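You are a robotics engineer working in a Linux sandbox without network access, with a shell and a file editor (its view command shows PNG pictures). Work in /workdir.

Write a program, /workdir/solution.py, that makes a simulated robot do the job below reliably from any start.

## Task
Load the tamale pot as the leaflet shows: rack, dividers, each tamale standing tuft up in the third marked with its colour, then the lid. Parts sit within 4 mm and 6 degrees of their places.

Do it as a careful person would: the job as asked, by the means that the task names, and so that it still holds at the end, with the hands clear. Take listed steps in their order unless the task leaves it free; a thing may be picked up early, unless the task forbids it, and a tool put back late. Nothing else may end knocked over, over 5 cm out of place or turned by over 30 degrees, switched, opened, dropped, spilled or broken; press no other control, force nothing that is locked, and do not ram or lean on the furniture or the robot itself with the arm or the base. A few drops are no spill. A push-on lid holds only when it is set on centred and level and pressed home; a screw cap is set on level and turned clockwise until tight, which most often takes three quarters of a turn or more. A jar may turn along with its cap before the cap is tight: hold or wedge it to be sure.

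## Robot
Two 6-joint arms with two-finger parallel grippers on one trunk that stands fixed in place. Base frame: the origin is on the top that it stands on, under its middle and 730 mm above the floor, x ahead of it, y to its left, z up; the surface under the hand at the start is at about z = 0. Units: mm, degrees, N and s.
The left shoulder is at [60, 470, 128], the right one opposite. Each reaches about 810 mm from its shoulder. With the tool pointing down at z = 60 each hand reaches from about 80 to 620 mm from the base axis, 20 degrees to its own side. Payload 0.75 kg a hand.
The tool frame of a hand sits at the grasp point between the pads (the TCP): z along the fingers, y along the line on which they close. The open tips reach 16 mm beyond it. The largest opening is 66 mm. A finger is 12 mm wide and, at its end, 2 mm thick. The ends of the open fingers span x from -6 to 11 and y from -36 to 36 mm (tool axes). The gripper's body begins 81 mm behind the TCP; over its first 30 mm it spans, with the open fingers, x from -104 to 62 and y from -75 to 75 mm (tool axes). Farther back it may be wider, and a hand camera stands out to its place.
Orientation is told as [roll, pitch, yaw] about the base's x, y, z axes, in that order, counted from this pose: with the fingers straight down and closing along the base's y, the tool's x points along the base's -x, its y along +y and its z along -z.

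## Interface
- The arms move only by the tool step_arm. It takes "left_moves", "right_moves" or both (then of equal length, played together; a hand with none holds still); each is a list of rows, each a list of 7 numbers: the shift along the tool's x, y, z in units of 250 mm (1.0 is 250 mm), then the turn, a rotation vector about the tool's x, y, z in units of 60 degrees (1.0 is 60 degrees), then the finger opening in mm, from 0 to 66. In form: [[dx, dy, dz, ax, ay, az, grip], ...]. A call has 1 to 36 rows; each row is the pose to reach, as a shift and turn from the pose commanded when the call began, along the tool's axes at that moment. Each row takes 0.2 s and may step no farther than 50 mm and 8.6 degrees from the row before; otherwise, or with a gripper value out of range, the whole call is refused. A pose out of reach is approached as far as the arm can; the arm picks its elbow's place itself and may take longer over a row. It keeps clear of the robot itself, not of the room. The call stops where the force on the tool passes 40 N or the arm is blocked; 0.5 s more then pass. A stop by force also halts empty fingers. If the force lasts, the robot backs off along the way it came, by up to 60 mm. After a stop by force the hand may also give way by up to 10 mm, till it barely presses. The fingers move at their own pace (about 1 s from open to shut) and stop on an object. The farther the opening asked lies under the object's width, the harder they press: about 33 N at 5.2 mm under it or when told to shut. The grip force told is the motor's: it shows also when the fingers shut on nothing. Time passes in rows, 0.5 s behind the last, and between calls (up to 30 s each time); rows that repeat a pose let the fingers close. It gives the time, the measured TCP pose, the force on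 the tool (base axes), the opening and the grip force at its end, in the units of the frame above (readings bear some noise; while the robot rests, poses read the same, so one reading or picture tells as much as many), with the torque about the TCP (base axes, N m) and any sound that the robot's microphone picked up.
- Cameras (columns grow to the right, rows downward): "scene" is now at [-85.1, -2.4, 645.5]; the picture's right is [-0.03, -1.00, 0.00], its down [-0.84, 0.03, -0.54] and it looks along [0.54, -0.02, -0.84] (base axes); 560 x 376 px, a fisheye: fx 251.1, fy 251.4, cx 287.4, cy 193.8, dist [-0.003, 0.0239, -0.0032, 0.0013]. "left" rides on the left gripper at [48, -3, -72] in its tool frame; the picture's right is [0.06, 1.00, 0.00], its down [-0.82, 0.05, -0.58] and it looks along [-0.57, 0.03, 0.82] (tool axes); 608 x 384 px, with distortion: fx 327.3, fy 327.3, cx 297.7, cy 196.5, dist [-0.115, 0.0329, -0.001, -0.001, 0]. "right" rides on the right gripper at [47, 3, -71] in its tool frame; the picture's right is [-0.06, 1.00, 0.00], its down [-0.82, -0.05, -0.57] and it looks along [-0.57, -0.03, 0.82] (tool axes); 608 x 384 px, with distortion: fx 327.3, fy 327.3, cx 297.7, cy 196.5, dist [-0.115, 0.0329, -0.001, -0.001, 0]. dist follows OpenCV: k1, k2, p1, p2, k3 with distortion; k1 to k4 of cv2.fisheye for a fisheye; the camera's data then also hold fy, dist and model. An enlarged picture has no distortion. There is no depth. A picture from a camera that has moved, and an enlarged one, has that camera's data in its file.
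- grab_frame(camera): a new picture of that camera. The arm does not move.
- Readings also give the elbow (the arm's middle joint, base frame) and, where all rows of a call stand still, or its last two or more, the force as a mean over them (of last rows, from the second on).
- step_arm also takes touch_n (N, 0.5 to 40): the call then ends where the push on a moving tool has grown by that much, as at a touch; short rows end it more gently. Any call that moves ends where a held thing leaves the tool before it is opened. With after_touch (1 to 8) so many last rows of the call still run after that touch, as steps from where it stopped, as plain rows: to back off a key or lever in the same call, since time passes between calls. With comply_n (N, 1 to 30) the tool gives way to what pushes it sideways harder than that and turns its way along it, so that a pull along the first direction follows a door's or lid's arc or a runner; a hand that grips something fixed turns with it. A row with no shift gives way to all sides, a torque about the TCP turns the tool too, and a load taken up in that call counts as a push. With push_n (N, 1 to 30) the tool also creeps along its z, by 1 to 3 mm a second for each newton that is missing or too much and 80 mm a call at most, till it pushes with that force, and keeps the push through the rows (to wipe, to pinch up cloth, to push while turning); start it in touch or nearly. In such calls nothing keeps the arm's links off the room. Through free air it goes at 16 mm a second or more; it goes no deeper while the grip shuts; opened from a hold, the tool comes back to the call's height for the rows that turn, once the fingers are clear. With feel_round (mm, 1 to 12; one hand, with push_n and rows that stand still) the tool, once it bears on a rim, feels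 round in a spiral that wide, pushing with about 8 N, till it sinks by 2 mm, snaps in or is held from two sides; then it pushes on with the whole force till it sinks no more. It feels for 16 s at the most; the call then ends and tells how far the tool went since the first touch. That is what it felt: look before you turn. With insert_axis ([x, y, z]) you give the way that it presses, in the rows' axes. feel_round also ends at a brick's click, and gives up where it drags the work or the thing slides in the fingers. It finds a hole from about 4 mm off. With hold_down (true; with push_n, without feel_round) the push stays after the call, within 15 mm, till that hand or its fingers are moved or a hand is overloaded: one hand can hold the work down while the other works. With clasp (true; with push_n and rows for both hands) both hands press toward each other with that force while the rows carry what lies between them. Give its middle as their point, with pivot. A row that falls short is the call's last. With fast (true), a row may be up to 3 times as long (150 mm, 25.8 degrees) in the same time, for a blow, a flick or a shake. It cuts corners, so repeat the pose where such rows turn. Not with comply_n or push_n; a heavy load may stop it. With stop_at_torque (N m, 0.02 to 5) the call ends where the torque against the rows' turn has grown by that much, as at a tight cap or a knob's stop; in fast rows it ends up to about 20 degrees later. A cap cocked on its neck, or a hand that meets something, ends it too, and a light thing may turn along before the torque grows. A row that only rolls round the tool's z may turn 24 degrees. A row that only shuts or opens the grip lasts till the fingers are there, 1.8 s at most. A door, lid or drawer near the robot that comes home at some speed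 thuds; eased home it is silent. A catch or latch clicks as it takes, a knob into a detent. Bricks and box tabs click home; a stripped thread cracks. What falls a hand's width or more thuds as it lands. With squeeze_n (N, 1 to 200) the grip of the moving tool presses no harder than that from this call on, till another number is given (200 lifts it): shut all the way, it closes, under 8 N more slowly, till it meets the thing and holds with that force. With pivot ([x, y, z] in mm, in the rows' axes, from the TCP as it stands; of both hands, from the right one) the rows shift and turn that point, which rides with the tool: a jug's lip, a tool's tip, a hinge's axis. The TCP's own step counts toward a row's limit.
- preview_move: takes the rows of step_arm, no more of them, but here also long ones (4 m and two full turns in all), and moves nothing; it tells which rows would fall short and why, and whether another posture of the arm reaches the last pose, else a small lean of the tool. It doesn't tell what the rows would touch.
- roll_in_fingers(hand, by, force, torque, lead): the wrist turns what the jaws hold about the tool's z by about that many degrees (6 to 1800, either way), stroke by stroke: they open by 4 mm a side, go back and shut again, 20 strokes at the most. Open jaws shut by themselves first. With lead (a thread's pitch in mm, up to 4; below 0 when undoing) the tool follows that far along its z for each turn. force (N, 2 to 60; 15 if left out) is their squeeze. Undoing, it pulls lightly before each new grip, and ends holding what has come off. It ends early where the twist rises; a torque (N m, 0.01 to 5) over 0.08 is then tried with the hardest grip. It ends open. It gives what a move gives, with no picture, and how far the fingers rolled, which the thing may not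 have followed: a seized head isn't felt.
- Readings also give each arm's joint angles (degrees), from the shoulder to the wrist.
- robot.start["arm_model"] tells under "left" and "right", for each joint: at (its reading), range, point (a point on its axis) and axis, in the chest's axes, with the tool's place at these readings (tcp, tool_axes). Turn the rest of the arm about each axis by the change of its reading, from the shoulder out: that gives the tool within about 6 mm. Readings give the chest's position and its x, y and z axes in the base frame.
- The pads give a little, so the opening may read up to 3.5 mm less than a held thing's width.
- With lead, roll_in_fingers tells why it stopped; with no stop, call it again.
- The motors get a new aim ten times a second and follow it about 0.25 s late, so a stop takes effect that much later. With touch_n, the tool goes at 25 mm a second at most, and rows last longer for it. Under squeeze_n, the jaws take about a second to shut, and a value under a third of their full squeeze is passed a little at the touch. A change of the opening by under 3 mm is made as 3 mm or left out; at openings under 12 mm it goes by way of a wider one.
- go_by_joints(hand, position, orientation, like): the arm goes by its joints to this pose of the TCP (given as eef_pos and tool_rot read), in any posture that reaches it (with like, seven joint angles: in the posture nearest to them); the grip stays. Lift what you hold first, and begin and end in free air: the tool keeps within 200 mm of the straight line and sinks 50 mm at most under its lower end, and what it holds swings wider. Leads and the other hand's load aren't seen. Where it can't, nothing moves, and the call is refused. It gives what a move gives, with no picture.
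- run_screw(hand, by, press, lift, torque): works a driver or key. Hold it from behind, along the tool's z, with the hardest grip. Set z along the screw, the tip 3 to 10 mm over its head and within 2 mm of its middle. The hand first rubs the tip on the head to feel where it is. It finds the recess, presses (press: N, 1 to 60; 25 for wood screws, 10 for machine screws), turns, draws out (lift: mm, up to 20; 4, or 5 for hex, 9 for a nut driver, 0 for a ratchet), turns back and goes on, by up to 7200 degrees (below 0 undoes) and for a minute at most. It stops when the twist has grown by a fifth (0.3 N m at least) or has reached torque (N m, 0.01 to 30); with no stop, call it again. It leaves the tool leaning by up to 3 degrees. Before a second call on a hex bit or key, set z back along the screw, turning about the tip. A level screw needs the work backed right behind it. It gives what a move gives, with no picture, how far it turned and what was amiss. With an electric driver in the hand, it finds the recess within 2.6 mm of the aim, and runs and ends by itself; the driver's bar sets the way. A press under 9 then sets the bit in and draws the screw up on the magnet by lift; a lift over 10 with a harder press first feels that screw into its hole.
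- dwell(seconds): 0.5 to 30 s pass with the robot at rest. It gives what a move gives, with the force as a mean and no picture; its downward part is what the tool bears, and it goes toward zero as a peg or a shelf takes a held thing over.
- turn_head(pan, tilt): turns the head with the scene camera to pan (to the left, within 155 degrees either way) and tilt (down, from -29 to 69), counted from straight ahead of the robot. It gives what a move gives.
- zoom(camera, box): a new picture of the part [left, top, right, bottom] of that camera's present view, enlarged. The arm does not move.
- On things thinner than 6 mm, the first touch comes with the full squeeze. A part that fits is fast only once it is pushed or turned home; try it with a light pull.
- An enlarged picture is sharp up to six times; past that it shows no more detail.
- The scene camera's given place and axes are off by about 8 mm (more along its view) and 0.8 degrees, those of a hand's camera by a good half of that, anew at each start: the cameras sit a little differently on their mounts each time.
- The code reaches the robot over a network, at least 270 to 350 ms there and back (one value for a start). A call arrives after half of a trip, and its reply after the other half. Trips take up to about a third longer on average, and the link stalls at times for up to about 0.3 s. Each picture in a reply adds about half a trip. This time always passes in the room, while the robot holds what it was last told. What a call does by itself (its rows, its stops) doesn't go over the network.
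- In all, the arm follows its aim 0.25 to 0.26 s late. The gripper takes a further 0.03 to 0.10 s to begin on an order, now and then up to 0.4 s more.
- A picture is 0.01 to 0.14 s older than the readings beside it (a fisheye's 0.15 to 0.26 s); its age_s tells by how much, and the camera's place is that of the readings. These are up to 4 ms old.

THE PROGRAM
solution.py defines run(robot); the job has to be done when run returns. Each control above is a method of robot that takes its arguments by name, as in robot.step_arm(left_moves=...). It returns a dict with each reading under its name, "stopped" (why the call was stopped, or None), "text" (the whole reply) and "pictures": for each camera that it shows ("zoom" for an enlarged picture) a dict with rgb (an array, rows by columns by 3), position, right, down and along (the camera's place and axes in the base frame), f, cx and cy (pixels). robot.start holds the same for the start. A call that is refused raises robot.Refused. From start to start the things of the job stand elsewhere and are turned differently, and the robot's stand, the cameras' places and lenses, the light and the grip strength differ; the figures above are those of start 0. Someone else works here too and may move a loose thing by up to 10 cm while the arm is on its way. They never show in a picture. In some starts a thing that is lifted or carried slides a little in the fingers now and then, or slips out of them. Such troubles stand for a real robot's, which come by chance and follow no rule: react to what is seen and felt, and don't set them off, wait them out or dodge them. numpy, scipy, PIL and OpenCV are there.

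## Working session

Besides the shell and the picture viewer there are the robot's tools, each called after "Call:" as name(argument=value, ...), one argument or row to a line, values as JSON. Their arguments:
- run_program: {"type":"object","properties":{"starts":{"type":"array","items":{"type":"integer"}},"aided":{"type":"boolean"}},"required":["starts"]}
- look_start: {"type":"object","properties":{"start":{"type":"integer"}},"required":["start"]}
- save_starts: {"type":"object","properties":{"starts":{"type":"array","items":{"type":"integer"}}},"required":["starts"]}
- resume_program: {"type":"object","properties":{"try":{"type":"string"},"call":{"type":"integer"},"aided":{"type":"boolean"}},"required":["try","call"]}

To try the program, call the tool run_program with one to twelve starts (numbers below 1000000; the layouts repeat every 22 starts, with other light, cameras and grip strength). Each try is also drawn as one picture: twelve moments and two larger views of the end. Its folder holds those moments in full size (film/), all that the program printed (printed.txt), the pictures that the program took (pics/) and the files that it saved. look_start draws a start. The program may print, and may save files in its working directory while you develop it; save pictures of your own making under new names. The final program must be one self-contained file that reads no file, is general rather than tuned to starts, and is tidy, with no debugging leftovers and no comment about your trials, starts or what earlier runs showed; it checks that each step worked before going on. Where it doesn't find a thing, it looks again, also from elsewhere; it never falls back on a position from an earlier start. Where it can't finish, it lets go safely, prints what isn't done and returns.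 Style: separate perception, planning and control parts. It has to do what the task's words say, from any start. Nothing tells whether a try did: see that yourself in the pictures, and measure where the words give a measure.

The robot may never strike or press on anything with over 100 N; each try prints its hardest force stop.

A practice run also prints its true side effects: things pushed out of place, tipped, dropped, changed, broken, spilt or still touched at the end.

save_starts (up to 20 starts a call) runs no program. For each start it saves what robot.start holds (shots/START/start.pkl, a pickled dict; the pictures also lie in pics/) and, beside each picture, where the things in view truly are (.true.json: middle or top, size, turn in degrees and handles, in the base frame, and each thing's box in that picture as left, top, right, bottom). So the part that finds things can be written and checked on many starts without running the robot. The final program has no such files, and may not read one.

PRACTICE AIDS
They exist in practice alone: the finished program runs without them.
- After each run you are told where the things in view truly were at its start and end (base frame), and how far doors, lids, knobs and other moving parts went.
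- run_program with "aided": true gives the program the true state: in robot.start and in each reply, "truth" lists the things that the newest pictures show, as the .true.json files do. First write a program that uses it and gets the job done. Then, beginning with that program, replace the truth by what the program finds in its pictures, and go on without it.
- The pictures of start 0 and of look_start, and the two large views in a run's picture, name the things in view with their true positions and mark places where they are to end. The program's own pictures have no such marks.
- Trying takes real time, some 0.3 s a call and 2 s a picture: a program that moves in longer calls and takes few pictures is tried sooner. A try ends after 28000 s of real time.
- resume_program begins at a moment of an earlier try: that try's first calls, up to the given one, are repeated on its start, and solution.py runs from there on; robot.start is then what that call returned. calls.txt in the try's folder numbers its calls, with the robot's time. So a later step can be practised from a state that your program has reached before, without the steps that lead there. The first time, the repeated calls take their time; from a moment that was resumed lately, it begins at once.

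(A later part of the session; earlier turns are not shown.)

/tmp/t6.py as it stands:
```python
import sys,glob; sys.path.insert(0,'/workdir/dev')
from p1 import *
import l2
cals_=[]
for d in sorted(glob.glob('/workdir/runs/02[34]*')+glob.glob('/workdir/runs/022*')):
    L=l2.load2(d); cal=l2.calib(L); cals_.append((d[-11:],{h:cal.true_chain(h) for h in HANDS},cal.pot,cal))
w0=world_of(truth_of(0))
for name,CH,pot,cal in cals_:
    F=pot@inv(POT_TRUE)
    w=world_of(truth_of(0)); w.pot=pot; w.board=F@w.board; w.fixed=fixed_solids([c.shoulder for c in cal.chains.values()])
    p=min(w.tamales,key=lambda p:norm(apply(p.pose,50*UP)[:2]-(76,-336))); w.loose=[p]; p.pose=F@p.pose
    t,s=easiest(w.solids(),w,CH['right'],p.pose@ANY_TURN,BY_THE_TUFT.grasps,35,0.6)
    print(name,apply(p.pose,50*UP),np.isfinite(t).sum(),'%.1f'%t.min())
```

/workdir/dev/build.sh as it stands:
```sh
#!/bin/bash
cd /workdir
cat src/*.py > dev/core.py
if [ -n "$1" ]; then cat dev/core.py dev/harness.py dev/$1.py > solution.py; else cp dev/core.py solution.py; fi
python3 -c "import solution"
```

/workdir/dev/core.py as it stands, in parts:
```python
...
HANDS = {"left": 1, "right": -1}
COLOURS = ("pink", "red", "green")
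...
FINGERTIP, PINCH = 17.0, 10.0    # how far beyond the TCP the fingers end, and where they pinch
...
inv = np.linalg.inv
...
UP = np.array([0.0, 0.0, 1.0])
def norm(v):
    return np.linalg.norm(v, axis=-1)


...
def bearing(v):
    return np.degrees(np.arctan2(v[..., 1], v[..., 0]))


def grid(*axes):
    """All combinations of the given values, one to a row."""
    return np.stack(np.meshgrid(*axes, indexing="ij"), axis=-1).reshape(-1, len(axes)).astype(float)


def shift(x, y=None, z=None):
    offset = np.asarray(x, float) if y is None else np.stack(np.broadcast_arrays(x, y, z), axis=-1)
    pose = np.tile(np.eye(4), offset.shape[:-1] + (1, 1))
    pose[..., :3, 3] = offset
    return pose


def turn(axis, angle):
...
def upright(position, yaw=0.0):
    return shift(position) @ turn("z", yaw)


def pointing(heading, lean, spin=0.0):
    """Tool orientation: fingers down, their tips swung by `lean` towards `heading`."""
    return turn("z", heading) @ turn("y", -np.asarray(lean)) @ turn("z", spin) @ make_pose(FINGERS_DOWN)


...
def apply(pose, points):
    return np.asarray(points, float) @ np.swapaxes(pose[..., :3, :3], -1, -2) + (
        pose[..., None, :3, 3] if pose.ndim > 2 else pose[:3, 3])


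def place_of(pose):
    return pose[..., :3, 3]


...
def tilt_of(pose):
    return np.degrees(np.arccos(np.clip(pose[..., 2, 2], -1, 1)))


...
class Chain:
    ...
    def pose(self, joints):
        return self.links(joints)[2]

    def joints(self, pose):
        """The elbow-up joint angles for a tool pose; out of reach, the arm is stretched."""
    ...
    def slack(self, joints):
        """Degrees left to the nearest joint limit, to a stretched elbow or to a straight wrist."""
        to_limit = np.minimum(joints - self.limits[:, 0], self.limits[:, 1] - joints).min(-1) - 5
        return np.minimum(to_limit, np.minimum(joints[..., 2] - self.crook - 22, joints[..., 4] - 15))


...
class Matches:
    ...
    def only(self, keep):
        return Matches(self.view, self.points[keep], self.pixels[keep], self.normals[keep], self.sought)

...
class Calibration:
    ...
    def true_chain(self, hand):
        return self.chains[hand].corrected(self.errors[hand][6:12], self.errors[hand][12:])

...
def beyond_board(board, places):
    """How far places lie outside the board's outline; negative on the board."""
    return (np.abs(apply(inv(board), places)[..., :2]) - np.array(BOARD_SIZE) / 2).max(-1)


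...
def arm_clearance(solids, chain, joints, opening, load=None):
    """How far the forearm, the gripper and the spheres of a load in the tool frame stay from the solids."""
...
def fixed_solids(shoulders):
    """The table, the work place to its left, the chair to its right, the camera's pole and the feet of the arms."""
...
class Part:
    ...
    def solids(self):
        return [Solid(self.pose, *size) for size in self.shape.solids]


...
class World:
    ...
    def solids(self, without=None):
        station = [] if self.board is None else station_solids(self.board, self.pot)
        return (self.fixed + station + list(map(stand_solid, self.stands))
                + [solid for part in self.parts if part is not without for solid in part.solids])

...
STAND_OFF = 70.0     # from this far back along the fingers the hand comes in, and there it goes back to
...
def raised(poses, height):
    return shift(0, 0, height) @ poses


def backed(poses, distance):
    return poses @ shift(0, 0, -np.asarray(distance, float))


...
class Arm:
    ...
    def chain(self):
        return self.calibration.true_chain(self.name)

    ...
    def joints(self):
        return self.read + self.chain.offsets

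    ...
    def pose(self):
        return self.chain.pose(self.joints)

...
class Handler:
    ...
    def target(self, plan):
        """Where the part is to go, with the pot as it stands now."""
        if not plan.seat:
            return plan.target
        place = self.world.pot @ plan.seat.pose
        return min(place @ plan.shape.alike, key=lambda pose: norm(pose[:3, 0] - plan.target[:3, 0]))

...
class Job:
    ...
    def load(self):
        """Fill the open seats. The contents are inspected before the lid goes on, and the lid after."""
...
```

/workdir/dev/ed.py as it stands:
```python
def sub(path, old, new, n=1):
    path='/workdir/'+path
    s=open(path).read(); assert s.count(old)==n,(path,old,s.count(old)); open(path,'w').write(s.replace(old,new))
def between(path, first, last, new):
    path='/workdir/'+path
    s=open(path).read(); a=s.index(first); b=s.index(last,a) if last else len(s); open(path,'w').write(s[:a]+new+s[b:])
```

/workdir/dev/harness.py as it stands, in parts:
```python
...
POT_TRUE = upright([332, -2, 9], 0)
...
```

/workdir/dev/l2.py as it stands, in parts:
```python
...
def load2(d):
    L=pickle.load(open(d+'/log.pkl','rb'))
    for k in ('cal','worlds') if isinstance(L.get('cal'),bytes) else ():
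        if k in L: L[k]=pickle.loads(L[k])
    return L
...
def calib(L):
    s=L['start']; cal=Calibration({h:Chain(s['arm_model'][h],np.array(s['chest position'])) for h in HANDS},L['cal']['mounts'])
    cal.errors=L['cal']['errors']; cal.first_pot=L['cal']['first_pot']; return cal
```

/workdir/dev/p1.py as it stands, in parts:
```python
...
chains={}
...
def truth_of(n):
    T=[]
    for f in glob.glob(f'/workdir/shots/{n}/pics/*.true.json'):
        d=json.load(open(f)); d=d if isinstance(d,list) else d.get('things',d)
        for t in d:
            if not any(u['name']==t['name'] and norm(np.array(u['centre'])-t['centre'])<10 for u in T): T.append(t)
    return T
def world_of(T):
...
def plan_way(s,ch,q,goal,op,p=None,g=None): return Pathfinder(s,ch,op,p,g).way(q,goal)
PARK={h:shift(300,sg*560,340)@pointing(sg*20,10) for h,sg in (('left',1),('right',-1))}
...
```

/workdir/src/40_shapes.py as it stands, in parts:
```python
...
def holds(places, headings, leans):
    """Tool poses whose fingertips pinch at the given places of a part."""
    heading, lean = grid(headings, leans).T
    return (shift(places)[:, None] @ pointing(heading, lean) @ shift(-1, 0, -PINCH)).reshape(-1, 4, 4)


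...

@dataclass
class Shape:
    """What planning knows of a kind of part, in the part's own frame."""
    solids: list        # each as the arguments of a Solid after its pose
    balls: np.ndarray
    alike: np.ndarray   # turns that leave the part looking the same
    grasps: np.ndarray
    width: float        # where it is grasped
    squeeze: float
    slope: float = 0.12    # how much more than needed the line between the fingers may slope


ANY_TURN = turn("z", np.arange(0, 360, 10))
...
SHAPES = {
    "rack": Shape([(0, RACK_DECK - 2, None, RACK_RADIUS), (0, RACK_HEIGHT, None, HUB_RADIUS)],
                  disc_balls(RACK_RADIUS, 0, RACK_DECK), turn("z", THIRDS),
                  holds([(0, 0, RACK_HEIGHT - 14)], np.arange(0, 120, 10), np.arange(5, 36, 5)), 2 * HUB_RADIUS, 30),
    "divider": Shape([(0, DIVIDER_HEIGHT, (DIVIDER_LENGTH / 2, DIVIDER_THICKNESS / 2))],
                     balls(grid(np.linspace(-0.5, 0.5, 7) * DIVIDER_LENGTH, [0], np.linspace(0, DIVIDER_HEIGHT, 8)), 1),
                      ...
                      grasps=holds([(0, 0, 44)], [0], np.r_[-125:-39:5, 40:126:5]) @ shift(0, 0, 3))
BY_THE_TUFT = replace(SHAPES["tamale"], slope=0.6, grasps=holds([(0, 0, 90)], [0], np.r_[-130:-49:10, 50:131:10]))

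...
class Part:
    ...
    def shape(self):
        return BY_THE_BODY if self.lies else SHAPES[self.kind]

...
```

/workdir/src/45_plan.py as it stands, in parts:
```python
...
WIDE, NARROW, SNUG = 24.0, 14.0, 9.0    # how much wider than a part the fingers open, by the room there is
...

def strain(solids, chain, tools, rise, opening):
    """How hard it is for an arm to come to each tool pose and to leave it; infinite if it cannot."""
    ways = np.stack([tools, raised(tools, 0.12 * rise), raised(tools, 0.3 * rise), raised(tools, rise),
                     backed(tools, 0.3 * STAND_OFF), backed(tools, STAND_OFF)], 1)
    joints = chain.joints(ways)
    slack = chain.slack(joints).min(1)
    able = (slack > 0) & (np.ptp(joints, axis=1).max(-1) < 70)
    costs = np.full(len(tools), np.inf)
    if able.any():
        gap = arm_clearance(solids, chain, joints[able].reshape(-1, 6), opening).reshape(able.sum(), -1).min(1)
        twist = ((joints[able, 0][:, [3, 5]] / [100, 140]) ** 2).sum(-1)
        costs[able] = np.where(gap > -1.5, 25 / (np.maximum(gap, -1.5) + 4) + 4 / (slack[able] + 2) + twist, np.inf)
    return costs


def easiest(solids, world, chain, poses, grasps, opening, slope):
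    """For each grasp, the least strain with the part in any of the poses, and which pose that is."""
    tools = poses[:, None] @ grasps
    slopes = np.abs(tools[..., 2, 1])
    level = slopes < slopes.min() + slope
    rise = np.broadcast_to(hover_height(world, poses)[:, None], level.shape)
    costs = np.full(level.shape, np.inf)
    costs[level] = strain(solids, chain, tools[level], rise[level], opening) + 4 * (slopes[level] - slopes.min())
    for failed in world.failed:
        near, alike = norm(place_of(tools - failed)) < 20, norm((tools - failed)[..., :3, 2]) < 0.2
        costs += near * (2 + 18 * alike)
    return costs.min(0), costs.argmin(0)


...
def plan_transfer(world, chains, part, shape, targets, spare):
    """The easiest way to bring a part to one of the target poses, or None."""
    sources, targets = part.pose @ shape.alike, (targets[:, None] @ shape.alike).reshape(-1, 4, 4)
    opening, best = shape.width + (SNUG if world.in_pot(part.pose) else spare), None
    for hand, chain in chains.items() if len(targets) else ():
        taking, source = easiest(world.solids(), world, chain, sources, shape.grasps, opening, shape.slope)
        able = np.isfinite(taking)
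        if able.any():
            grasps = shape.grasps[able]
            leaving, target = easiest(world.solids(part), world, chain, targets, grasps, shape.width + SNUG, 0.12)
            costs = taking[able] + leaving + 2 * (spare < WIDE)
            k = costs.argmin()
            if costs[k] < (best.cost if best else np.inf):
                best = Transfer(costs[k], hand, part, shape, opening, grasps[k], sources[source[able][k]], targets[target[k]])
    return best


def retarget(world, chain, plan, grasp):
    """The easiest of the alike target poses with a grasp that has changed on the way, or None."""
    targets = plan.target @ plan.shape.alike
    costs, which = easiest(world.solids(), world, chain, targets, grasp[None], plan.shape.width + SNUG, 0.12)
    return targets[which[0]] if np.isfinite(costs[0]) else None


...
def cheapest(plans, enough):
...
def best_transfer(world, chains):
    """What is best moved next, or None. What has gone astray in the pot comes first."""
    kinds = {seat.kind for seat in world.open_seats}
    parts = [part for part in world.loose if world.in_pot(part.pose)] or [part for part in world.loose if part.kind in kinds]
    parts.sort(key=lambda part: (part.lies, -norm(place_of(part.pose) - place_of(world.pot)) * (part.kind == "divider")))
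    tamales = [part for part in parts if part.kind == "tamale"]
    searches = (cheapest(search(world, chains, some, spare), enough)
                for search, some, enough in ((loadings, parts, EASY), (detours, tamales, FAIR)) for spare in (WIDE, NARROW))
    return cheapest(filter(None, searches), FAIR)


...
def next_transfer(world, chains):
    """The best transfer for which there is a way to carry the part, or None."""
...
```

```bash
cd /workdir/dev && export OMP_NUM_THREADS=1 && cat > /tmp/t7.py <<'E'
import sys,glob,pickle,os; sys.path.insert(0,'/workdir/dev')
from p1 import *
import l2
cals_=[]
for d in sorted(glob.glob('/workdir/runs/02[34]*')+glob.glob('/workdir/runs/022*')):
    L=l2.load2(d); cal=l2.calib(L); cals_.append((d[-11:],{h:cal.true_chain(h) for h in HANDS},cal.pot,[c.shoulder for c in cal.chains.values()]))
pickle.dump(cals_,open('/tmp/cals_.pkl','wb'))
E
python3 /tmp/t7.py; cat > /tmp/t8.py <<'E'
import sys,glob,pickle,os; sys.path.insert(0,'/workdir/dev')
from p1 import *
np.set_printoptions(precision=1,suppress=True,linewidth=200)
cals_=pickle.load(open('/tmp/cals_.pkl','rb'))
for name,CH,pot,sh in cals_:
    if name not in ('022_start59','023_start63','023_start65','024_start69','024_start76','024_start71'): continue
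    F=pot@inv(POT_TRUE)
    w=world_of(truth_of(0)); w.pot=pot; w.board=F@w.board; w.fixed=fixed_solids(sh)
    p=min(w.tamales,key=lambda p:norm(apply(p.pose,50*UP)[:2]-(76,-336))); w.loose=[p]; p.pose=F@p.pose
    ch=CH['right']; print(name,ch.offsets,ch.shoulder-ch.read_shoulder)
    G=grid(np.arange(0,360,5),np.r_[-140:-39:5,40:141:5])
    tools=p.pose@turn('z',G[:,0])@shift(0,0,90)@pointing(0*G[:,1],G[:,1])@shift(-1,0,-PINCH)
    ok=(tools[:,2,2]<-0.3)&(np.abs(tools[:,2,1])<0.8); G=G[ok]; tools=tools[ok]
    rise=35
    ways = np.stack([tools, raised(tools, 0.12 * rise), raised(tools, 0.3 * rise), raised(tools, rise),
                     backed(tools, 0.3 * STAND_OFF), backed(tools, STAND_OFF)], 1)
    J=ch.joints(ways); sl=ch.slack(J)
    gap=arm_clearance(w.solids(),ch,J.reshape(-1,6),35).reshape(len(G),-1)
    m=np.minimum(sl.min(1),gap.min(1)+1.5)
    for k in np.argsort(-m)[:6]:
        print('  ',G[k],'slope %.2f'%tools[k,2,1],'z',tools[k,:3,2],'slack',sl[k],'gap',gap[k],'q',J[k,0])
print(ch.limits)
E
python3 /tmp/t8.py
```

```text
022_start59 [ 1.3  0.1  0.1 -3.3 -1.9 -5.2] [-4.1  0.7  0.3]
   [ 40. 130.] slope 0.64 z [-0.6 -0.5 -0.6] slack [33.5 33.5 33.7 31.8 35.1 26. ] gap [ 0.5  0.5 -0.8  0.4  4.1 27.9] q [  63.7   12.4  139.6   21.1   79.9 -115.4]
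   [ 40. 125.] slope 0.64 z [-0.6 -0.5 -0.6] slack [33.7 33.8 33.9 32.5 35.8 26.6] gap [ 0.5  1.1 -0.9  0.7  5.  30. ] q [  67.2   10.6  139.4   19.1   79.1 -112.2]
   [ 40. 120.] slope 0.64 z [-0.5 -0.6 -0.7] slack [33.9 34.  34.2 33.1 36.5 27.1] gap [ 0.7  1.  -0.9  0.5  5.9 30. ] q [  70.8    9.1  139.2   17.    78.4 -108.9]
   [ 40. 115.] slope 0.64 z [-0.4 -0.6 -0.7] slack [34.1 34.3 34.5 33.6 37.  27.5] gap [-0.2 -0.3 -0.9 -0.7  7.1 30. ] q [  74.6    7.9  139.    14.8   77.8 -105.6]
   [ 220. -125.] slope -0.64 z [-0.6 -0.5 -0.6] slack [33.7 33.7 33.9 32.6 35.9 26.7] gap [ 1.2  1.4 -0.9  1.   5.4 30. ] q [ 66.8  10.8 139.4  18.8  79.   67.5]
   [ 220. -130.] slope -0.64 z [-0.6 -0.5 -0.6] slack [33.5 33.5 33.6 32.  35.3 26.1] gap [ 1.   0.6 -0.9  0.5  4.5 28.8] q [ 63.3  12.6 139.6  20.8  79.7  64.4]
023_start63 [ 1.9 -0.1  0.5 -5.5 -1.8  0.1] [-3.2  4.   0.1]
   [ 35. 130.] slope 0.57 z [-0.6 -0.4 -0.6] slack [31.2 31.3 31.5 32.4 34.6 28.2] gap [ 1.1  0.9 -0.2  0.9  4.1 27.9] q [  62.9    8.9  142.3   22.    77.3 -119.2]
   [ 35. 125.] slope 0.57 z [-0.6 -0.5 -0.7] slack [31.3 31.4 31.6 32.7 34.6 28.9] gap [ 1.4  1.8 -0.2  1.3  5.  30. ] q [  66.5    6.9  142.2   20.1   76.3 -115.6]
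   [ 35. 120.] slope 0.57 z [-0.5 -0.5 -0.7] slack [31.4 31.6 31.8 33.1 34.8 29.6] gap [ 1.5  2.  -0.2  1.5  5.9 30. ] q [  70.3    5.2  142.1   17.9   75.4 -111.9]
   [ 215. -105.] slope -0.57 z [-0.3 -0.6 -0.8] slack [31.9 32.1 32.4 34.  35.3 31.1] gap [ 1.2  1.2 -0.2  0.7  9.6 30. ] q [ 81.9   1.7 141.6  10.4  73.5  79.9]
   [ 35. 115.] slope 0.57 z [-0.4 -0.5 -0.7] slack [31.6 31.7 32.  33.4 34.9 30.2] gap [ 1.7  2.  -0.2  1.5  7.1 30. ] q [  74.2    3.7  142.    15.7   74.7 -108. ]
   [ 215. -110.] slope -0.57 z [-0.3 -0.5 -0.8] slack [31.7 31.9 32.2 33.7 35.1 30.7] gap [ 1.8  1.8 -0.2  1.3  9.1 30. ] q [ 77.8   2.6 141.8  13.   74.   75.8]
023_start65 [ 0.6  0.   0.1 -0.2 -2.8 -0.5] [-2.7  2.6  0. ]
   [ 230. -130.] slope -0.77 z [-0.6 -0.6 -0.5] slack [33.6 32.8 31.6 26.7 29.6 20.9] gap [-5.  -5.1 -5.2 -5.4  4.5 27.2] q [ 65.   18.7 135.5  19.1  84.7  71. ]
   [ 50. 135.] slope 0.77 z [-0.7 -0.5 -0.5] slack [33.  32.2 31.  26.3 29.1 20.5] gap [-5.5 -5.5 -5.6 -5.9  2.7 20.9] q [  62.    20.   135.9   21.3   85.3 -111.1]
   [ 230. -125.] slope -0.77 z [-0.6 -0.6 -0.5] slack [34.  33.2 31.9 27.  30.  21.1] gap [-5.6 -5.6 -5.7 -5.9  5.4 30. ] q [ 68.4  17.5 135.1  17.1  84.3  73.5]
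   [ 225. -135.] slope -0.71 z [-0.7 -0.5 -0.5] slack [35.3 34.5 33.2 28.3 31.3 22.5] gap [-5.9 -5.6 -5.7 -6.   3.2 25.1] q [ 60.8  17.4 137.7  21.5  83.   65. ]
   [ 50. 140.] slope 0.77 z [-0.8 -0.5 -0.4] slack [32.5 31.7 30.6 25.9 28.7 20.2] gap [-6.2 -4.9 -5.  -5.3  1.4 13.7] q [  58.8   21.6  136.4   23.1   85.8 -113.4]
   [50. 45.] slope 0.77 z [ 0.7 -0.5 -0.5] slack [31.  30.2 29.1 24.4 27.1 18.5] gap [-6.1 -6.1 -6.1 -6.3  6.8 29.1] q [124.1  21.4 133.1 -17.   87.3 -67.4]
024_start69 [ 1.5  0.4 -0.3 -6.  -0.2 -1.8] [-3.8 -0.5 -0.1]
   [ 35. 130.] slope 0.57 z [-0.6 -0.4 -0.6] slack [30.5 30.6 30.8 31.7 33.9 29.8] gap [ 0.7  0.7 -0.2  0.7  4.1 27.9] q [  62.4    9.   142.2   22.1   77.3 -119.1]
   [ 35. 125.] slope 0.57 z [-0.6 -0.5 -0.7] slack [30.6 30.7 31.  32.1 34.  30.5] gap [ 1.4  1.4 -0.2  1.4  5.  30. ] q [  66.1    6.9  142.1   20.1   76.4 -115.5]
   [ 215. -100.] slope -0.57 z [-0.2 -0.6 -0.8] slack [31.5 31.7 32.  33.7 34.9 32.9] gap [ 1.1  1.  -0.2  0.8 10.1 30. ] q [ 85.6   1.1 141.3   7.8  73.3  84.1]
   [ 35. 120.] slope 0.57 z [-0.5 -0.5 -0.7] slack [30.7 30.9 31.1 32.4 34.1 31.2] gap [ 1.5  1.8 -0.2  1.8  5.9 30. ] q [  69.9    5.2  142.    18.    75.5 -111.8]
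   [ 35. 100.] slope 0.57 z [-0.2 -0.6 -0.8] slack [31.5 31.7 32.1 33.7 34.9 32.9] gap [ 0.2  0.2 -0.2  0.   9.9 30. ] q [ 86.1   1.1 141.3   8.1  73.3 -95.6]
   [ 215. -105.] slope -0.57 z [-0.3 -0.6 -0.8] slack [31.2 31.5 31.8 33.4 34.6 32.7] gap [ 1.8  1.7 -0.2  1.5  9.6 30. ] q [ 81.4   1.7 141.5  10.5  73.6  79.9]
024_start71 [ 0.  -0.4  0.5  0.5 -0.7 -3.3] [ 0.3 -1.7  0.3]
   [195. -40.] slope -0.26 z [ 0.8 -0.2 -0.6] slack [20.5 20.9 21.5 23.9 21.3 22.6] gap [ 2.8  2.8  2.8  2.8  7.9 30. ] q [137.1   9.7 141.6 -24.   77.3 146.3]
   [20. 45.] slope 0.34 z [ 0.7 -0.2 -0.7] slack [32.7 32.8 33.  34.  35.5 30. ] gap [ 3.6  3.6  2.3  3.6  7.7 30. ] q [132.9   8.4 140.8 -21.2  76.5 -41.6]
   [20. 60.] slope 0.34 z [ 0.5 -0.3 -0.8] slack [30.2 30.5 30.8 32.5 33.4 34.6] gap [ 3.2  3.2  2.3  3.1  8.4 30. ] q [123.4  -0.5 143.2 -15.5  70.7 -52.3]
   [20. 50.] slope 0.34 z [ 0.6 -0.3 -0.7] slack [31.8 32.  32.2 33.5 35.1 31.6] gap [ 3.6  3.6  2.3  3.5  7.9 30. ] q [130.    5.3 141.6 -19.5  74.5 -44.8]
   [20. 55.] slope 0.34 z [ 0.6 -0.3 -0.8] slack [31.  31.2 31.5 33.  34.3 33.1] gap [ 3.6  3.6  2.3  3.5  8.1 30. ] q [126.8   2.3 142.5 -17.7  72.6 -48.3]
   [200. -60.] slope -0.34 z [ 0.5 -0.3 -0.8] slack [30.1 30.4 30.7 32.5 33.3 34.5] gap [ 3.1  3.1  2.2  3.2  8.3 30. ] q [123.   -0.8 143.3 -15.8  70.8 127.4]
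024_start76 [ 0.1 -0.  -0.  -0.3  0.3 -1.1] [-2.3  1.   0.3]
   [220. -70.] slope -0.64 z [ 0.3 -0.6 -0.7] slack [36.7 36.9 37.1 34.7 38.1 28.6] gap [-0.7 -0.7 -0.9 -0.6  9.  30. ] q [110.    8.5 136.3  -6.8  78.9 106.5]
   [ 220. -120.] slope -0.64 z [-0.5 -0.6 -0.7] slack [33.5 33.6 33.8 34.8 36.9 29.7] gap [-0.6 -0.6 -0.9 -0.6  6.5 30. ] q [ 71.8   9.2 139.5  17.9  77.9  71.5]
   [ 220. -115.] slope -0.64 z [-0.4 -0.6 -0.7] slack [33.8 33.9 34.1 35.3 37.2 30.1] gap [-0.8 -0.8 -0.9 -0.7  7.8 30. ] q [ 75.5   7.9 139.2  15.6  77.3  75. ]
   [220. -75.] slope -0.64 z [ 0.3 -0.6 -0.7] slack [36.4 36.6 36.8 35.4 38.8 29.2] gap [-0.7 -0.7 -0.9 -0.7  9.4 30. ] q [106.3   7.4 136.6  -4.4  78.1 103.3]
   [220. -85.] slope -0.64 z [ 0.1 -0.6 -0.8] slack [35.8 35.9 36.2 36.4 39.3 30.2] gap [-0.9 -0.9 -0.9 -0.9 10.3 30. ] q [ 98.7   6.  137.2   0.6  77.   96.5]
   [ 220. -110.] slope -0.64 z [-0.3 -0.6 -0.7] slack [34.1 34.3 34.5 35.7 37.6 30.4] gap [-0.9 -0.9 -0.9 -0.8  9.1 30. ] q [ 79.3   7.  138.8  13.2  76.9  78.5]
[[-174.9  175.1]
 [-104.    70. ]
 [   2.   178. ]
 [-175.3  174.7]
 [-104.7  126.3]
 [-176.1  173.9]]
```

```bash
cd /workdir/dev && export OMP_NUM_THREADS=1 && cat > /tmp/t9.py <<'E'
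import sys,glob,pickle,os; sys.path.insert(0,'/workdir/dev')
from p1 import *
np.set_printoptions(precision=1,suppress=True,linewidth=200)
img=np.full((800,1300,3),255,np.uint8)
def px(p): return (int(650-p[1]),int(660-p[0]))
for y in (470,-470): cv2.circle(img,px((60,y)),117,(0,0,0),1); cv2.circle(img,px((60,y)),76,(0,0,0),1)
cv2.circle(img,px((0,0)),60,(0,0,0),1); cv2.circle(img,px((332,-2)),94,(0,0,0),1); cv2.rectangle(img,px((157,388)),px((517,-392)),(0,120,200),1)
mins=[]
for n in range(22):
    w=world_of(truth_of(n)); T=w.tamales
    M=np.array([apply(p.pose,50*UP) for p in T])
    D=norm((M[:,None]-M[None])[...,:2])+np.eye(9)*1e3
    print(n,'lying',sum(p.lies for p in T),'min pair %.0f'%D.min(),'foot %.0f'%min(norm(M[:,:2]-(60,y)).min() for y in (470,-470)),'pole %.0f'%norm(M[:,:2]).min(),'pot %.0f'%norm(M[:,:2]-(332,-2)).min(),[ (p.kind,place_of(p.pose)[:2].round()) for p in w.loose if p.kind in('rack','lid')])
    for p in w.loose:
        if p.kind=='tamale':
            if p.lies: cv2.line(img,px(place_of(p.pose)),px(apply(p.pose,100*UP)),(0,160,0),3); cv2.circle(img,px(apply(p.pose,100*UP)),4,(0,0,0),-1)
            else: cv2.circle(img,px(place_of(p.pose)),7,(0,0,220),-1)
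        elif p.kind=='rack': cv2.circle(img,px(place_of(p.pose)),10,(220,0,0),2)
        elif p.kind=='lid': cv2.circle(img,px(place_of(p.pose)),10,(220,0,220),2)
        else: cv2.line(img,px(apply(p.pose,(41,0,0))),px(apply(p.pose,(-41,0,0))),(0,0,0),2)
cv2.imwrite('/tmp/m.png',img)
E
python3 /tmp/t9.py
```

```text
0 lying 2 min pair 77 foot 135 pole 170 pot 167 [('rack', array([200., 234.])), ('lid', array([485., 336.]))]
1 lying 3 min pair 90 foot 142 pole 129 pot 150 [('rack', array([249., 213.])), ('lid', array([420., 290.]))]
2 lying 0 min pair 68 foot 252 pole 103 pot 179 [('rack', array([249., 213.])), ('lid', array([420., 290.]))]
3 lying 1 min pair 84 foot 211 pole 96 pot 178 [('rack', array([198., 280.])), ('lid', array([498., 351.]))]
4 lying 1 min pair 84 foot 169 pole 132 pot 170 [('rack', array([198., 292.])), ('lid', array([420., 290.]))]
5 lying 1 min pair 70 foot 170 pole 101 pot 170 [('rack', array([181., 281.])), ('lid', array([465., 363.]))]
6 lying 1 min pair 71 foot 181 pole 93 pot 159 [('rack', array([177., 282.])), ('lid', array([420., 290.]))]
7 lying 2 min pair 101 foot 173 pole 101 pot 185 [('rack', array([249., 213.])), ('lid', array([492., 359.]))]
8 lying 2 min pair 69 foot 188 pole 207 pot 170 [('rack', array([165., 263.])), ('lid', array([420., 290.]))]
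9 lying 1 min pair 88 foot 164 pole 94 pot 150 [('rack', array([227., 270.])), ('lid', array([475., 372.]))]
10 lying 1 min pair 71 foot 205 pole 156 pot 138 [('rack', array([249., 213.])), ('lid', array([420., 290.]))]
11 lying 1 min pair 66 foot 165 pole 198 pot 138 [('rack', array([177., 242.])), ('lid', array([420., 290.]))]
12 lying 1 min pair 70 foot 159 pole 137 pot 157 [('rack', array([167., 268.])), ('lid', array([420., 290.]))]
13 lying 2 min pair 84 foot 169 pole 100 pot 181 [('rack', array([249., 213.])), ('lid', array([420., 290.]))]
14 lying 1 min pair 76 foot 202 pole 115 pot 140 [('rack', array([218., 244.])), ('lid', array([452., 325.]))]
15 lying 4 min pair 71 foot 143 pole 153 pot 154 [('rack', array([249., 213.])), ('lid', array([420., 290.]))]
16 lying 1 min pair 38 foot 182 pole 105 pot 182 [('rack', array([162., 276.])), ('lid', array([490., 351.]))]
17 lying 2 min pair 86 foot 155 pole 194 pot 138 [('rack', array([162., 248.])), ('lid', array([410., 350.]))]
18 lying 0 min pair 69 foot 186 pole 177 pot 152 [('rack', array([187., 251.])), ('lid', array([420., 290.]))]
19 lying 1 min pair 89 foot 176 pole 105 pot 175 [('rack', array([249., 213.])), ('lid', array([420., 290.]))]
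20 lying 1 min pair 71 foot 212 pole 98 pot 162 [('rack', array([249., 213.])), ('lid', array([501., 330.]))]
21 lying 2 min pair 70 foot 171 pole 98 pot 148 [('rack', array([166., 261.])), ('lid', array([420., 290.]))]
```

View /tmp/m.png

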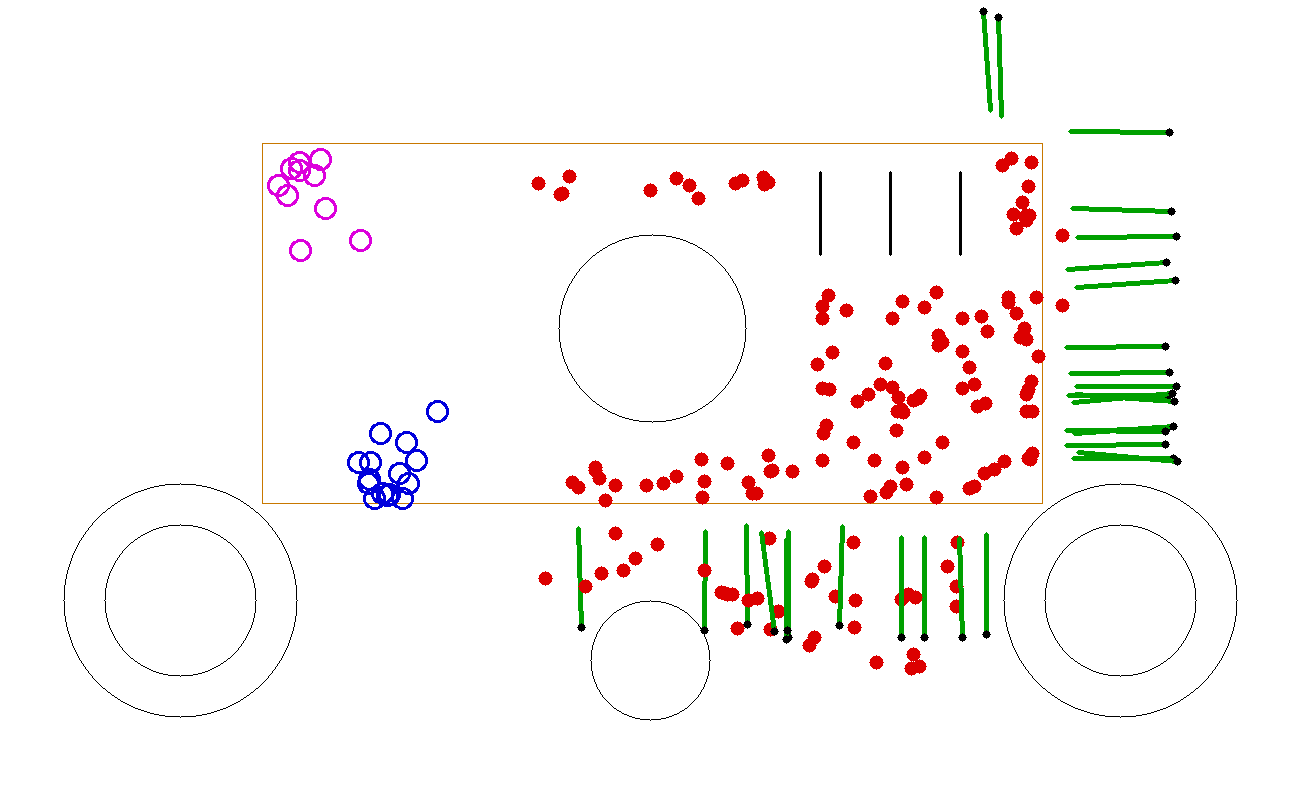

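```bash
cd /workdir/dev && export OMP_NUM_THREADS=1 && python3 - <<'E'
from ed import *
sub('src/40_shapes.py','''BY_THE_TUFT = replace(SHAPES["tamale"], slope=0.6, grasps=holds([(0, 0, 90)], [0], np.r_[-130:-49:10, 50:131:10]))''',
'''BY_THE_TUFT = replace(SHAPES["tamale"], slope=0.8,
                      grasps=holds(grid([0], [0], [88, 94]), [0], np.r_[-130:-49:10, 50:131:10]))''')
sub('src/45_plan.py','''    searches = (cheapest(search(world, chains, some, spare), enough)
                for search, some, enough in ((loadings, parts, EASY), (detours, tamales, FAIR)) for spare in (WIDE, NARROW))
    return cheapest(filter(None, searches), FAIR)''',
'''    searches = ((loadings, parts, WIDE, EASY), (loadings, parts, NARROW, EASY),
                (detours, tamales, WIDE, FAIR), (detours, tamales, NARROW, FAIR), (detours, tamales, SNUG, FAIR))
    plans = (cheapest(search(world, chains, some, spare), enough) for search, some, spare, enough in searches)
    return cheapest(filter(None, plans), FAIR)''')
sub('src/45_plan.py','costs = taking[able] + leaving + 2 * (spare < WIDE)','costs = taking[able] + leaving + (WIDE - spare) / 5')
E
./build.sh none; cat > p2.py <<'E'
from p1 import *
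import pickle
CALS=pickle.load(open('/tmp/cals_.pkl','rb'))
def random_world(rng,sh):
    w=world_of(truth_of(int(rng.integers(22)))); w.fixed=fixed_solids(sh)
    w.loose=[p for p in w.loose if p.kind!='tamale']; P=[]
    while len(P)<9:
        p=rng.uniform([-10,-415],[520,115])
        if rng.random()<0.10: p[0]=157+rng.uniform(-10,10)
        if norm(p-(332,-2))<138 or norm(p)<93 or norm(p-(60,-470))<160 or any(norm(p-q)<66 for q in P): continue
        if 370<p[0]<530 and -360<p[1]<-120: continue
        if p[0]<30 and p[1]>-130: continue
        e=beyond_board(w.board,np.array([[*p,0]]))[0]
        if -4<e<18:
            d=np.array([-1,0.]) if p[0]<180 else np.array([1,0.]) if p[0]>505 else np.array([0,-1.])
            foot=p+d*(rng.uniform(22,36)-e); yaw=bearing(d)+rng.normal(0,2)
            pose=upright([*foot,19.5],yaw)@turn('y',90)
        else: pose=shift(*p,9*(e<0))
        t=Part('tamale',pose,COLOURS[len(P)//3])
        if any(norm(apply(pose,h*UP)[:2]-apply(o.pose,k*UP)[:2])<41 for o in w.tamales for h in (10,50,90) for k in (10,50,90)): continue
        if norm(apply(pose,100*UP)[:2])<33: continue
        P.append(p); w.loose.append(t)
    return w
def sim2(n,verbose=False):
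    rng=np.random.default_rng(n); name,CH,pot,sh=CALS[n%len(CALS)]
    w=random_world(rng,sh); rng.shuffle(w.loose); q={h:CH[h].joints(PARK[h]) for h in CH}; t00=time.time(); worst=0; moves=0; slow=0
    while w.open_seats and moves<30:
        t0=time.time(); pl=next_transfer(w,CH); moves+=1; slow=max(slow,time.time()-t0)
        if not pl: print(n,'NO PLAN',[(p.name,p.lies,apply(p.pose,p.middle).round()) for p in w.loose if p.kind!='lid']); break
        p=pl.part; ch=CH[pl.hand]
        a=pl.source@pl.grasp; b=pl.target@pl.grasp; s=pl.shape; pull=s is BY_THE_TUFT
        w1=plan_way(w.solids(),ch,q[pl.hand],backed(a,STAND_OFF),pl.opening)
        ga=arm_clearance(w.solids(),ch,ch.joints(a)[None],pl.opening)[0]
        worst=max(worst,pl.cost)
        if verbose or w1 is None or pl.cost>12 or pull or (not pl.seat and (tilt_of(pl.target)>45 or not p.lies)):
            print(n,'%-12s %-5s %s cost %.1f lean %3.0f roll %.0f op %d'%(p.name,pl.hand,'PULL' if pull else 'seat' if pl.seat else 'lay' if tilt_of(pl.target)>45 else 'stand',pl.cost,180-tilt_of(pl.grasp),np.degrees(np.arcsin(abs(a[2,1]))),pl.opening),'L' if p.lies else 'S',np.round(apply(pl.source,p.middle)),'%.1f'%ga,'->',np.round(apply(pl.target,p.middle)),'NOWAY' if w1 is None else '')
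        p.trail+=(p.pose,); p.pose=pl.target; q[pl.hand]=ch.joints(backed(b,STAND_OFF))
        if pl.seat: w.loose.remove(p); pl.seat.part=p
    print(n,'done %d moves %.0fs slowest %.0f worst %.1f failed %d lying %d'%(moves,time.time()-t00,slow,worst,len(w.failed),sum(any(tilt_of(t)>45 for t in p.trail) for p in w.tamales)),flush=True)
if __name__=='__main__':
    for n in range(int(sys.argv[2]),int(sys.argv[3])): sim2(n,sys.argv[1]=='v')
E
sed -i 's/35,0.6/30,0.8/' /tmp/t6.py; python3 /tmp/t6.py | awk '{print $1,$(NF-1),$NF}' | tr '\n' ';'; timeout 300 python3 p2.py q 0 8
```

```text
022_start22 11 8.2;022_start29 1 12.6;022_start30 12 8.2;022_start42 26 8.0;022_start44 13 8.2;022_start53 22 6.6;022_start56 0 inf;022_start57 20 8.2;022_start59 0 inf;022_start61 16 8.2;023_start29 0 inf;023_start53 22 7.1;023_start62 18 8.2;023_start63 0 inf;023_start64 16 8.2;023_start65 0 inf;023_start66 5 8.7;023_start67 1 12.6;024_start68 20 7.2;024_start69 0 inf;024_start70 13 8.2;024_start71 19 8.2;024_start72 20 8.0;024_start73 1 12.6;024_start74 22 8.2;024_start75 23 5.9;024_start76 9 8.2;024_start77 20 8.2;0 green tamale right lay cost 7.3 lean  90 roll 0 op 63 L [ 502. -478.   20.] 9.5 -> [ 290. -260.   29.] 
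0 done 17 moves 19s slowest 7 worst 8.6 failed 0 lying 2
1 done 15 moves 11s slowest 2 worst 8.6 failed 0 lying 1
2 green tamale left  lay cost 9.8 lean 105 roll 10 op 63 L [78. 24. 20.] 3.0 -> [210. 280.  29.] 
2 done 17 moves 21s slowest 10 worst 9.8 failed 0 lying 2
3 red tamale   right lay cost 7.3 lean  95 roll 0 op 63 L [ 81. -71.  20.] 9.1 -> [ 270. -240.   29.] 
3 done 17 moves 20s slowest 10 worst 8.6 failed 0 lying 2
4 done 15 moves 12s slowest 2 worst 8.6 failed 0 lying 1
5 green tamale right PULL cost 11.6 lean  50 roll 20 op 35 L [  79. -337.   20.] 4.3 -> [   2. -273.   20.] 
5 done 16 moves 35s slowest 26 worst 11.6 failed 0 lying 1
6 red tamale   left  lay cost 7.4 lean 100 roll 0 op 63 L [74. 58. 20.] 8.8 -> [270. 240.  29.] 
6 NO PLAN [('green tamale', np.True_, array([596.,  65.,  20.])), ('pink tamale', np.True_, array([594., -78.,  20.]))]
6 done 15 moves 99s slowest 48 worst 8.6 failed 0 lying 2
7 done 14 moves 15s slowest 3 worst 8.7 failed 0 lying 0
```

```bash
cd /workdir/dev && export OMP_NUM_THREADS=1 && python3 - <<'E'
from ed import *
sub('src/45_plan.py','''def strain(solids, chain, tools, rise, opening):
    """How hard it is for an arm to come to each tool pose and to leave it; infinite if it cannot."""
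    ways = np.stack([tools, raised(tools, 0.12 * rise), raised(tools, 0.3 * rise), raised(tools, rise),
                     backed(tools, 0.3 * STAND_OFF), backed(tools, STAND_OFF)], 1)
    joints = chain.joints(ways)
    slack = chain.slack(joints).min(1)
    able = (slack > 0) & (np.ptp(joints, axis=1).max(-1) < 70)
    costs = np.full(len(tools), np.inf)
    if able.any():
        gap = arm_clearance(solids, chain, joints[able].reshape(-1, 6), opening).reshape(able.sum(), -1).min(1)
''','''def strain(solids, own, chain, tools, rise, opening):
    """How hard it is for an arm to come to each tool pose and to leave it; infinite if it cannot.

    The solids of the part itself, `own`, are in the way of the empty hand only.
    """
    joints = chain.joints(np.stack([*(backed(tools, share * STAND_OFF) for share in (0, 0.3, 1)),
                                    *(raised(tools, share * rise) for share in (0.12, 0.3, 1))], 1))
    slack = chain.slack(joints).min(1)
    able = (slack > 0) & (np.ptp(joints, axis=1).max(-1) < 70)
    costs = np.full(len(tools), np.inf)
    if able.any():
        gap = np.hstack([arm_clearance(near, chain, way.reshape(-1, 6), opening).reshape(-1, 3)
                         for near, way in ((solids + own, joints[able, :3]), (solids, joints[able, 3:]))]).min(1)
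''')
sub('src/45_plan.py','''def easiest(solids, world, chain, poses, grasps, opening, slope):
    """For each grasp, the least strain with the part in any of the poses, and which pose that is."""''',
'''def easiest(world, chain, part, poses, grasps, opening, slope=LEVEL, own=()):
    """For each grasp, the least strain with the part in any of the poses, and which pose that is."""''')
sub('src/45_plan.py','''    costs[level] = strain(solids, chain, tools[level], rise[level], opening) + 4 * (slopes[level] - slopes.min())
''','''    costs[level] = strain(world.solids(part), list(own), chain, tools[level], rise[level], opening)
    costs += 4 * (slopes - slopes.min())
''')
sub('src/45_plan.py','easiest(world.solids(), world, chain, sources, shape.grasps, opening, shape.slope)','easiest(world, chain, part, sources, shape.grasps, opening, shape.slope, part.solids)')
sub('src/45_plan.py','easiest(world.solids(part), world, chain, targets, grasps, shape.width + SNUG, 0.12)','easiest(world, chain, part, targets, grasps, shape.width + SNUG)')
sub('src/45_plan.py','easiest(world.solids(), world, chain, targets, grasp[None], plan.shape.width + SNUG, 0.12)','easiest(world, chain, plan.part, targets, grasp[None], plan.shape.width + SNUG)')
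sub('src/40_shapes.py','''    slope: float = 0.12    # how much more than needed the line between the fingers may slope
''','''    slope: float = LEVEL    # how much more than needed the line between the fingers may slope
''')
sub('src/40_shapes.py','''@dataclass
class Shape:''','''LEVEL = 0.12


@dataclass
class Shape:''')
sub('src/40_shapes.py','holds(grid([0], [0], [88, 94]), [0]','holds(grid([0], [0], [90, 94]), [0]')
E
./build.sh none; cat > /tmp/t6.py <<'E'
import sys,glob,pickle; sys.path.insert(0,'/workdir/dev')
from p1 import *
for name,CH,pot,sh in pickle.load(open('/tmp/cals_.pkl','rb')):
    F=pot@inv(POT_TRUE)
    w=world_of(truth_of(0)); w.pot=pot; w.board=F@w.board; w.fixed=fixed_solids(sh)
    p=min(w.tamales,key=lambda p:norm(apply(p.pose,50*UP)[:2]-(76,-336))); w.loose=[p]; p.pose=F@p.pose
    o=[]
    for op in (35,30):
        t,s=easiest(w,CH['right'],p,p.pose@ANY_TURN,BY_THE_TUFT.grasps,op,0.8,p.solids)
        o+=[int(np.isfinite(t).sum()),'%.1f'%t.min()]
    print(name,*o)
E
python3 /tmp/t6.py
```

```text
022_start22 36 6.5 36 5.9
022_start29 26 7.3 29 6.2
022_start30 36 6.9 36 5.9
022_start42 36 5.4 36 5.2
022_start44 36 5.9 36 5.8
022_start53 24 4.3 28 5.0
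022_start56 20 7.6 24 6.6
022_start57 29 4.3 35 5.0
022_start59 15 7.8 17 7.2
022_start61 36 4.4 36 5.0
023_start29 23 7.3 26 6.4
023_start53 24 4.3 27 5.0
023_start62 36 5.4 36 5.7
023_start63 19 7.6 20 6.6
023_start64 36 5.4 36 5.7
023_start65 0 inf 0 inf
023_start66 33 7.2 36 5.9
023_start67 24 7.3 26 6.3
024_start68 24 4.3 24 5.0
024_start69 19 7.3 20 6.4
024_start70 18 7.4 23 5.4
024_start71 36 4.6 36 5.0
024_start72 24 4.3 28 5.0
024_start73 24 7.3 28 6.4
024_start74 36 5.7 36 5.0
024_start75 24 4.3 28 5.0
024_start76 36 8.7 36 7.1
024_start77 36 4.7 36 5.0
```

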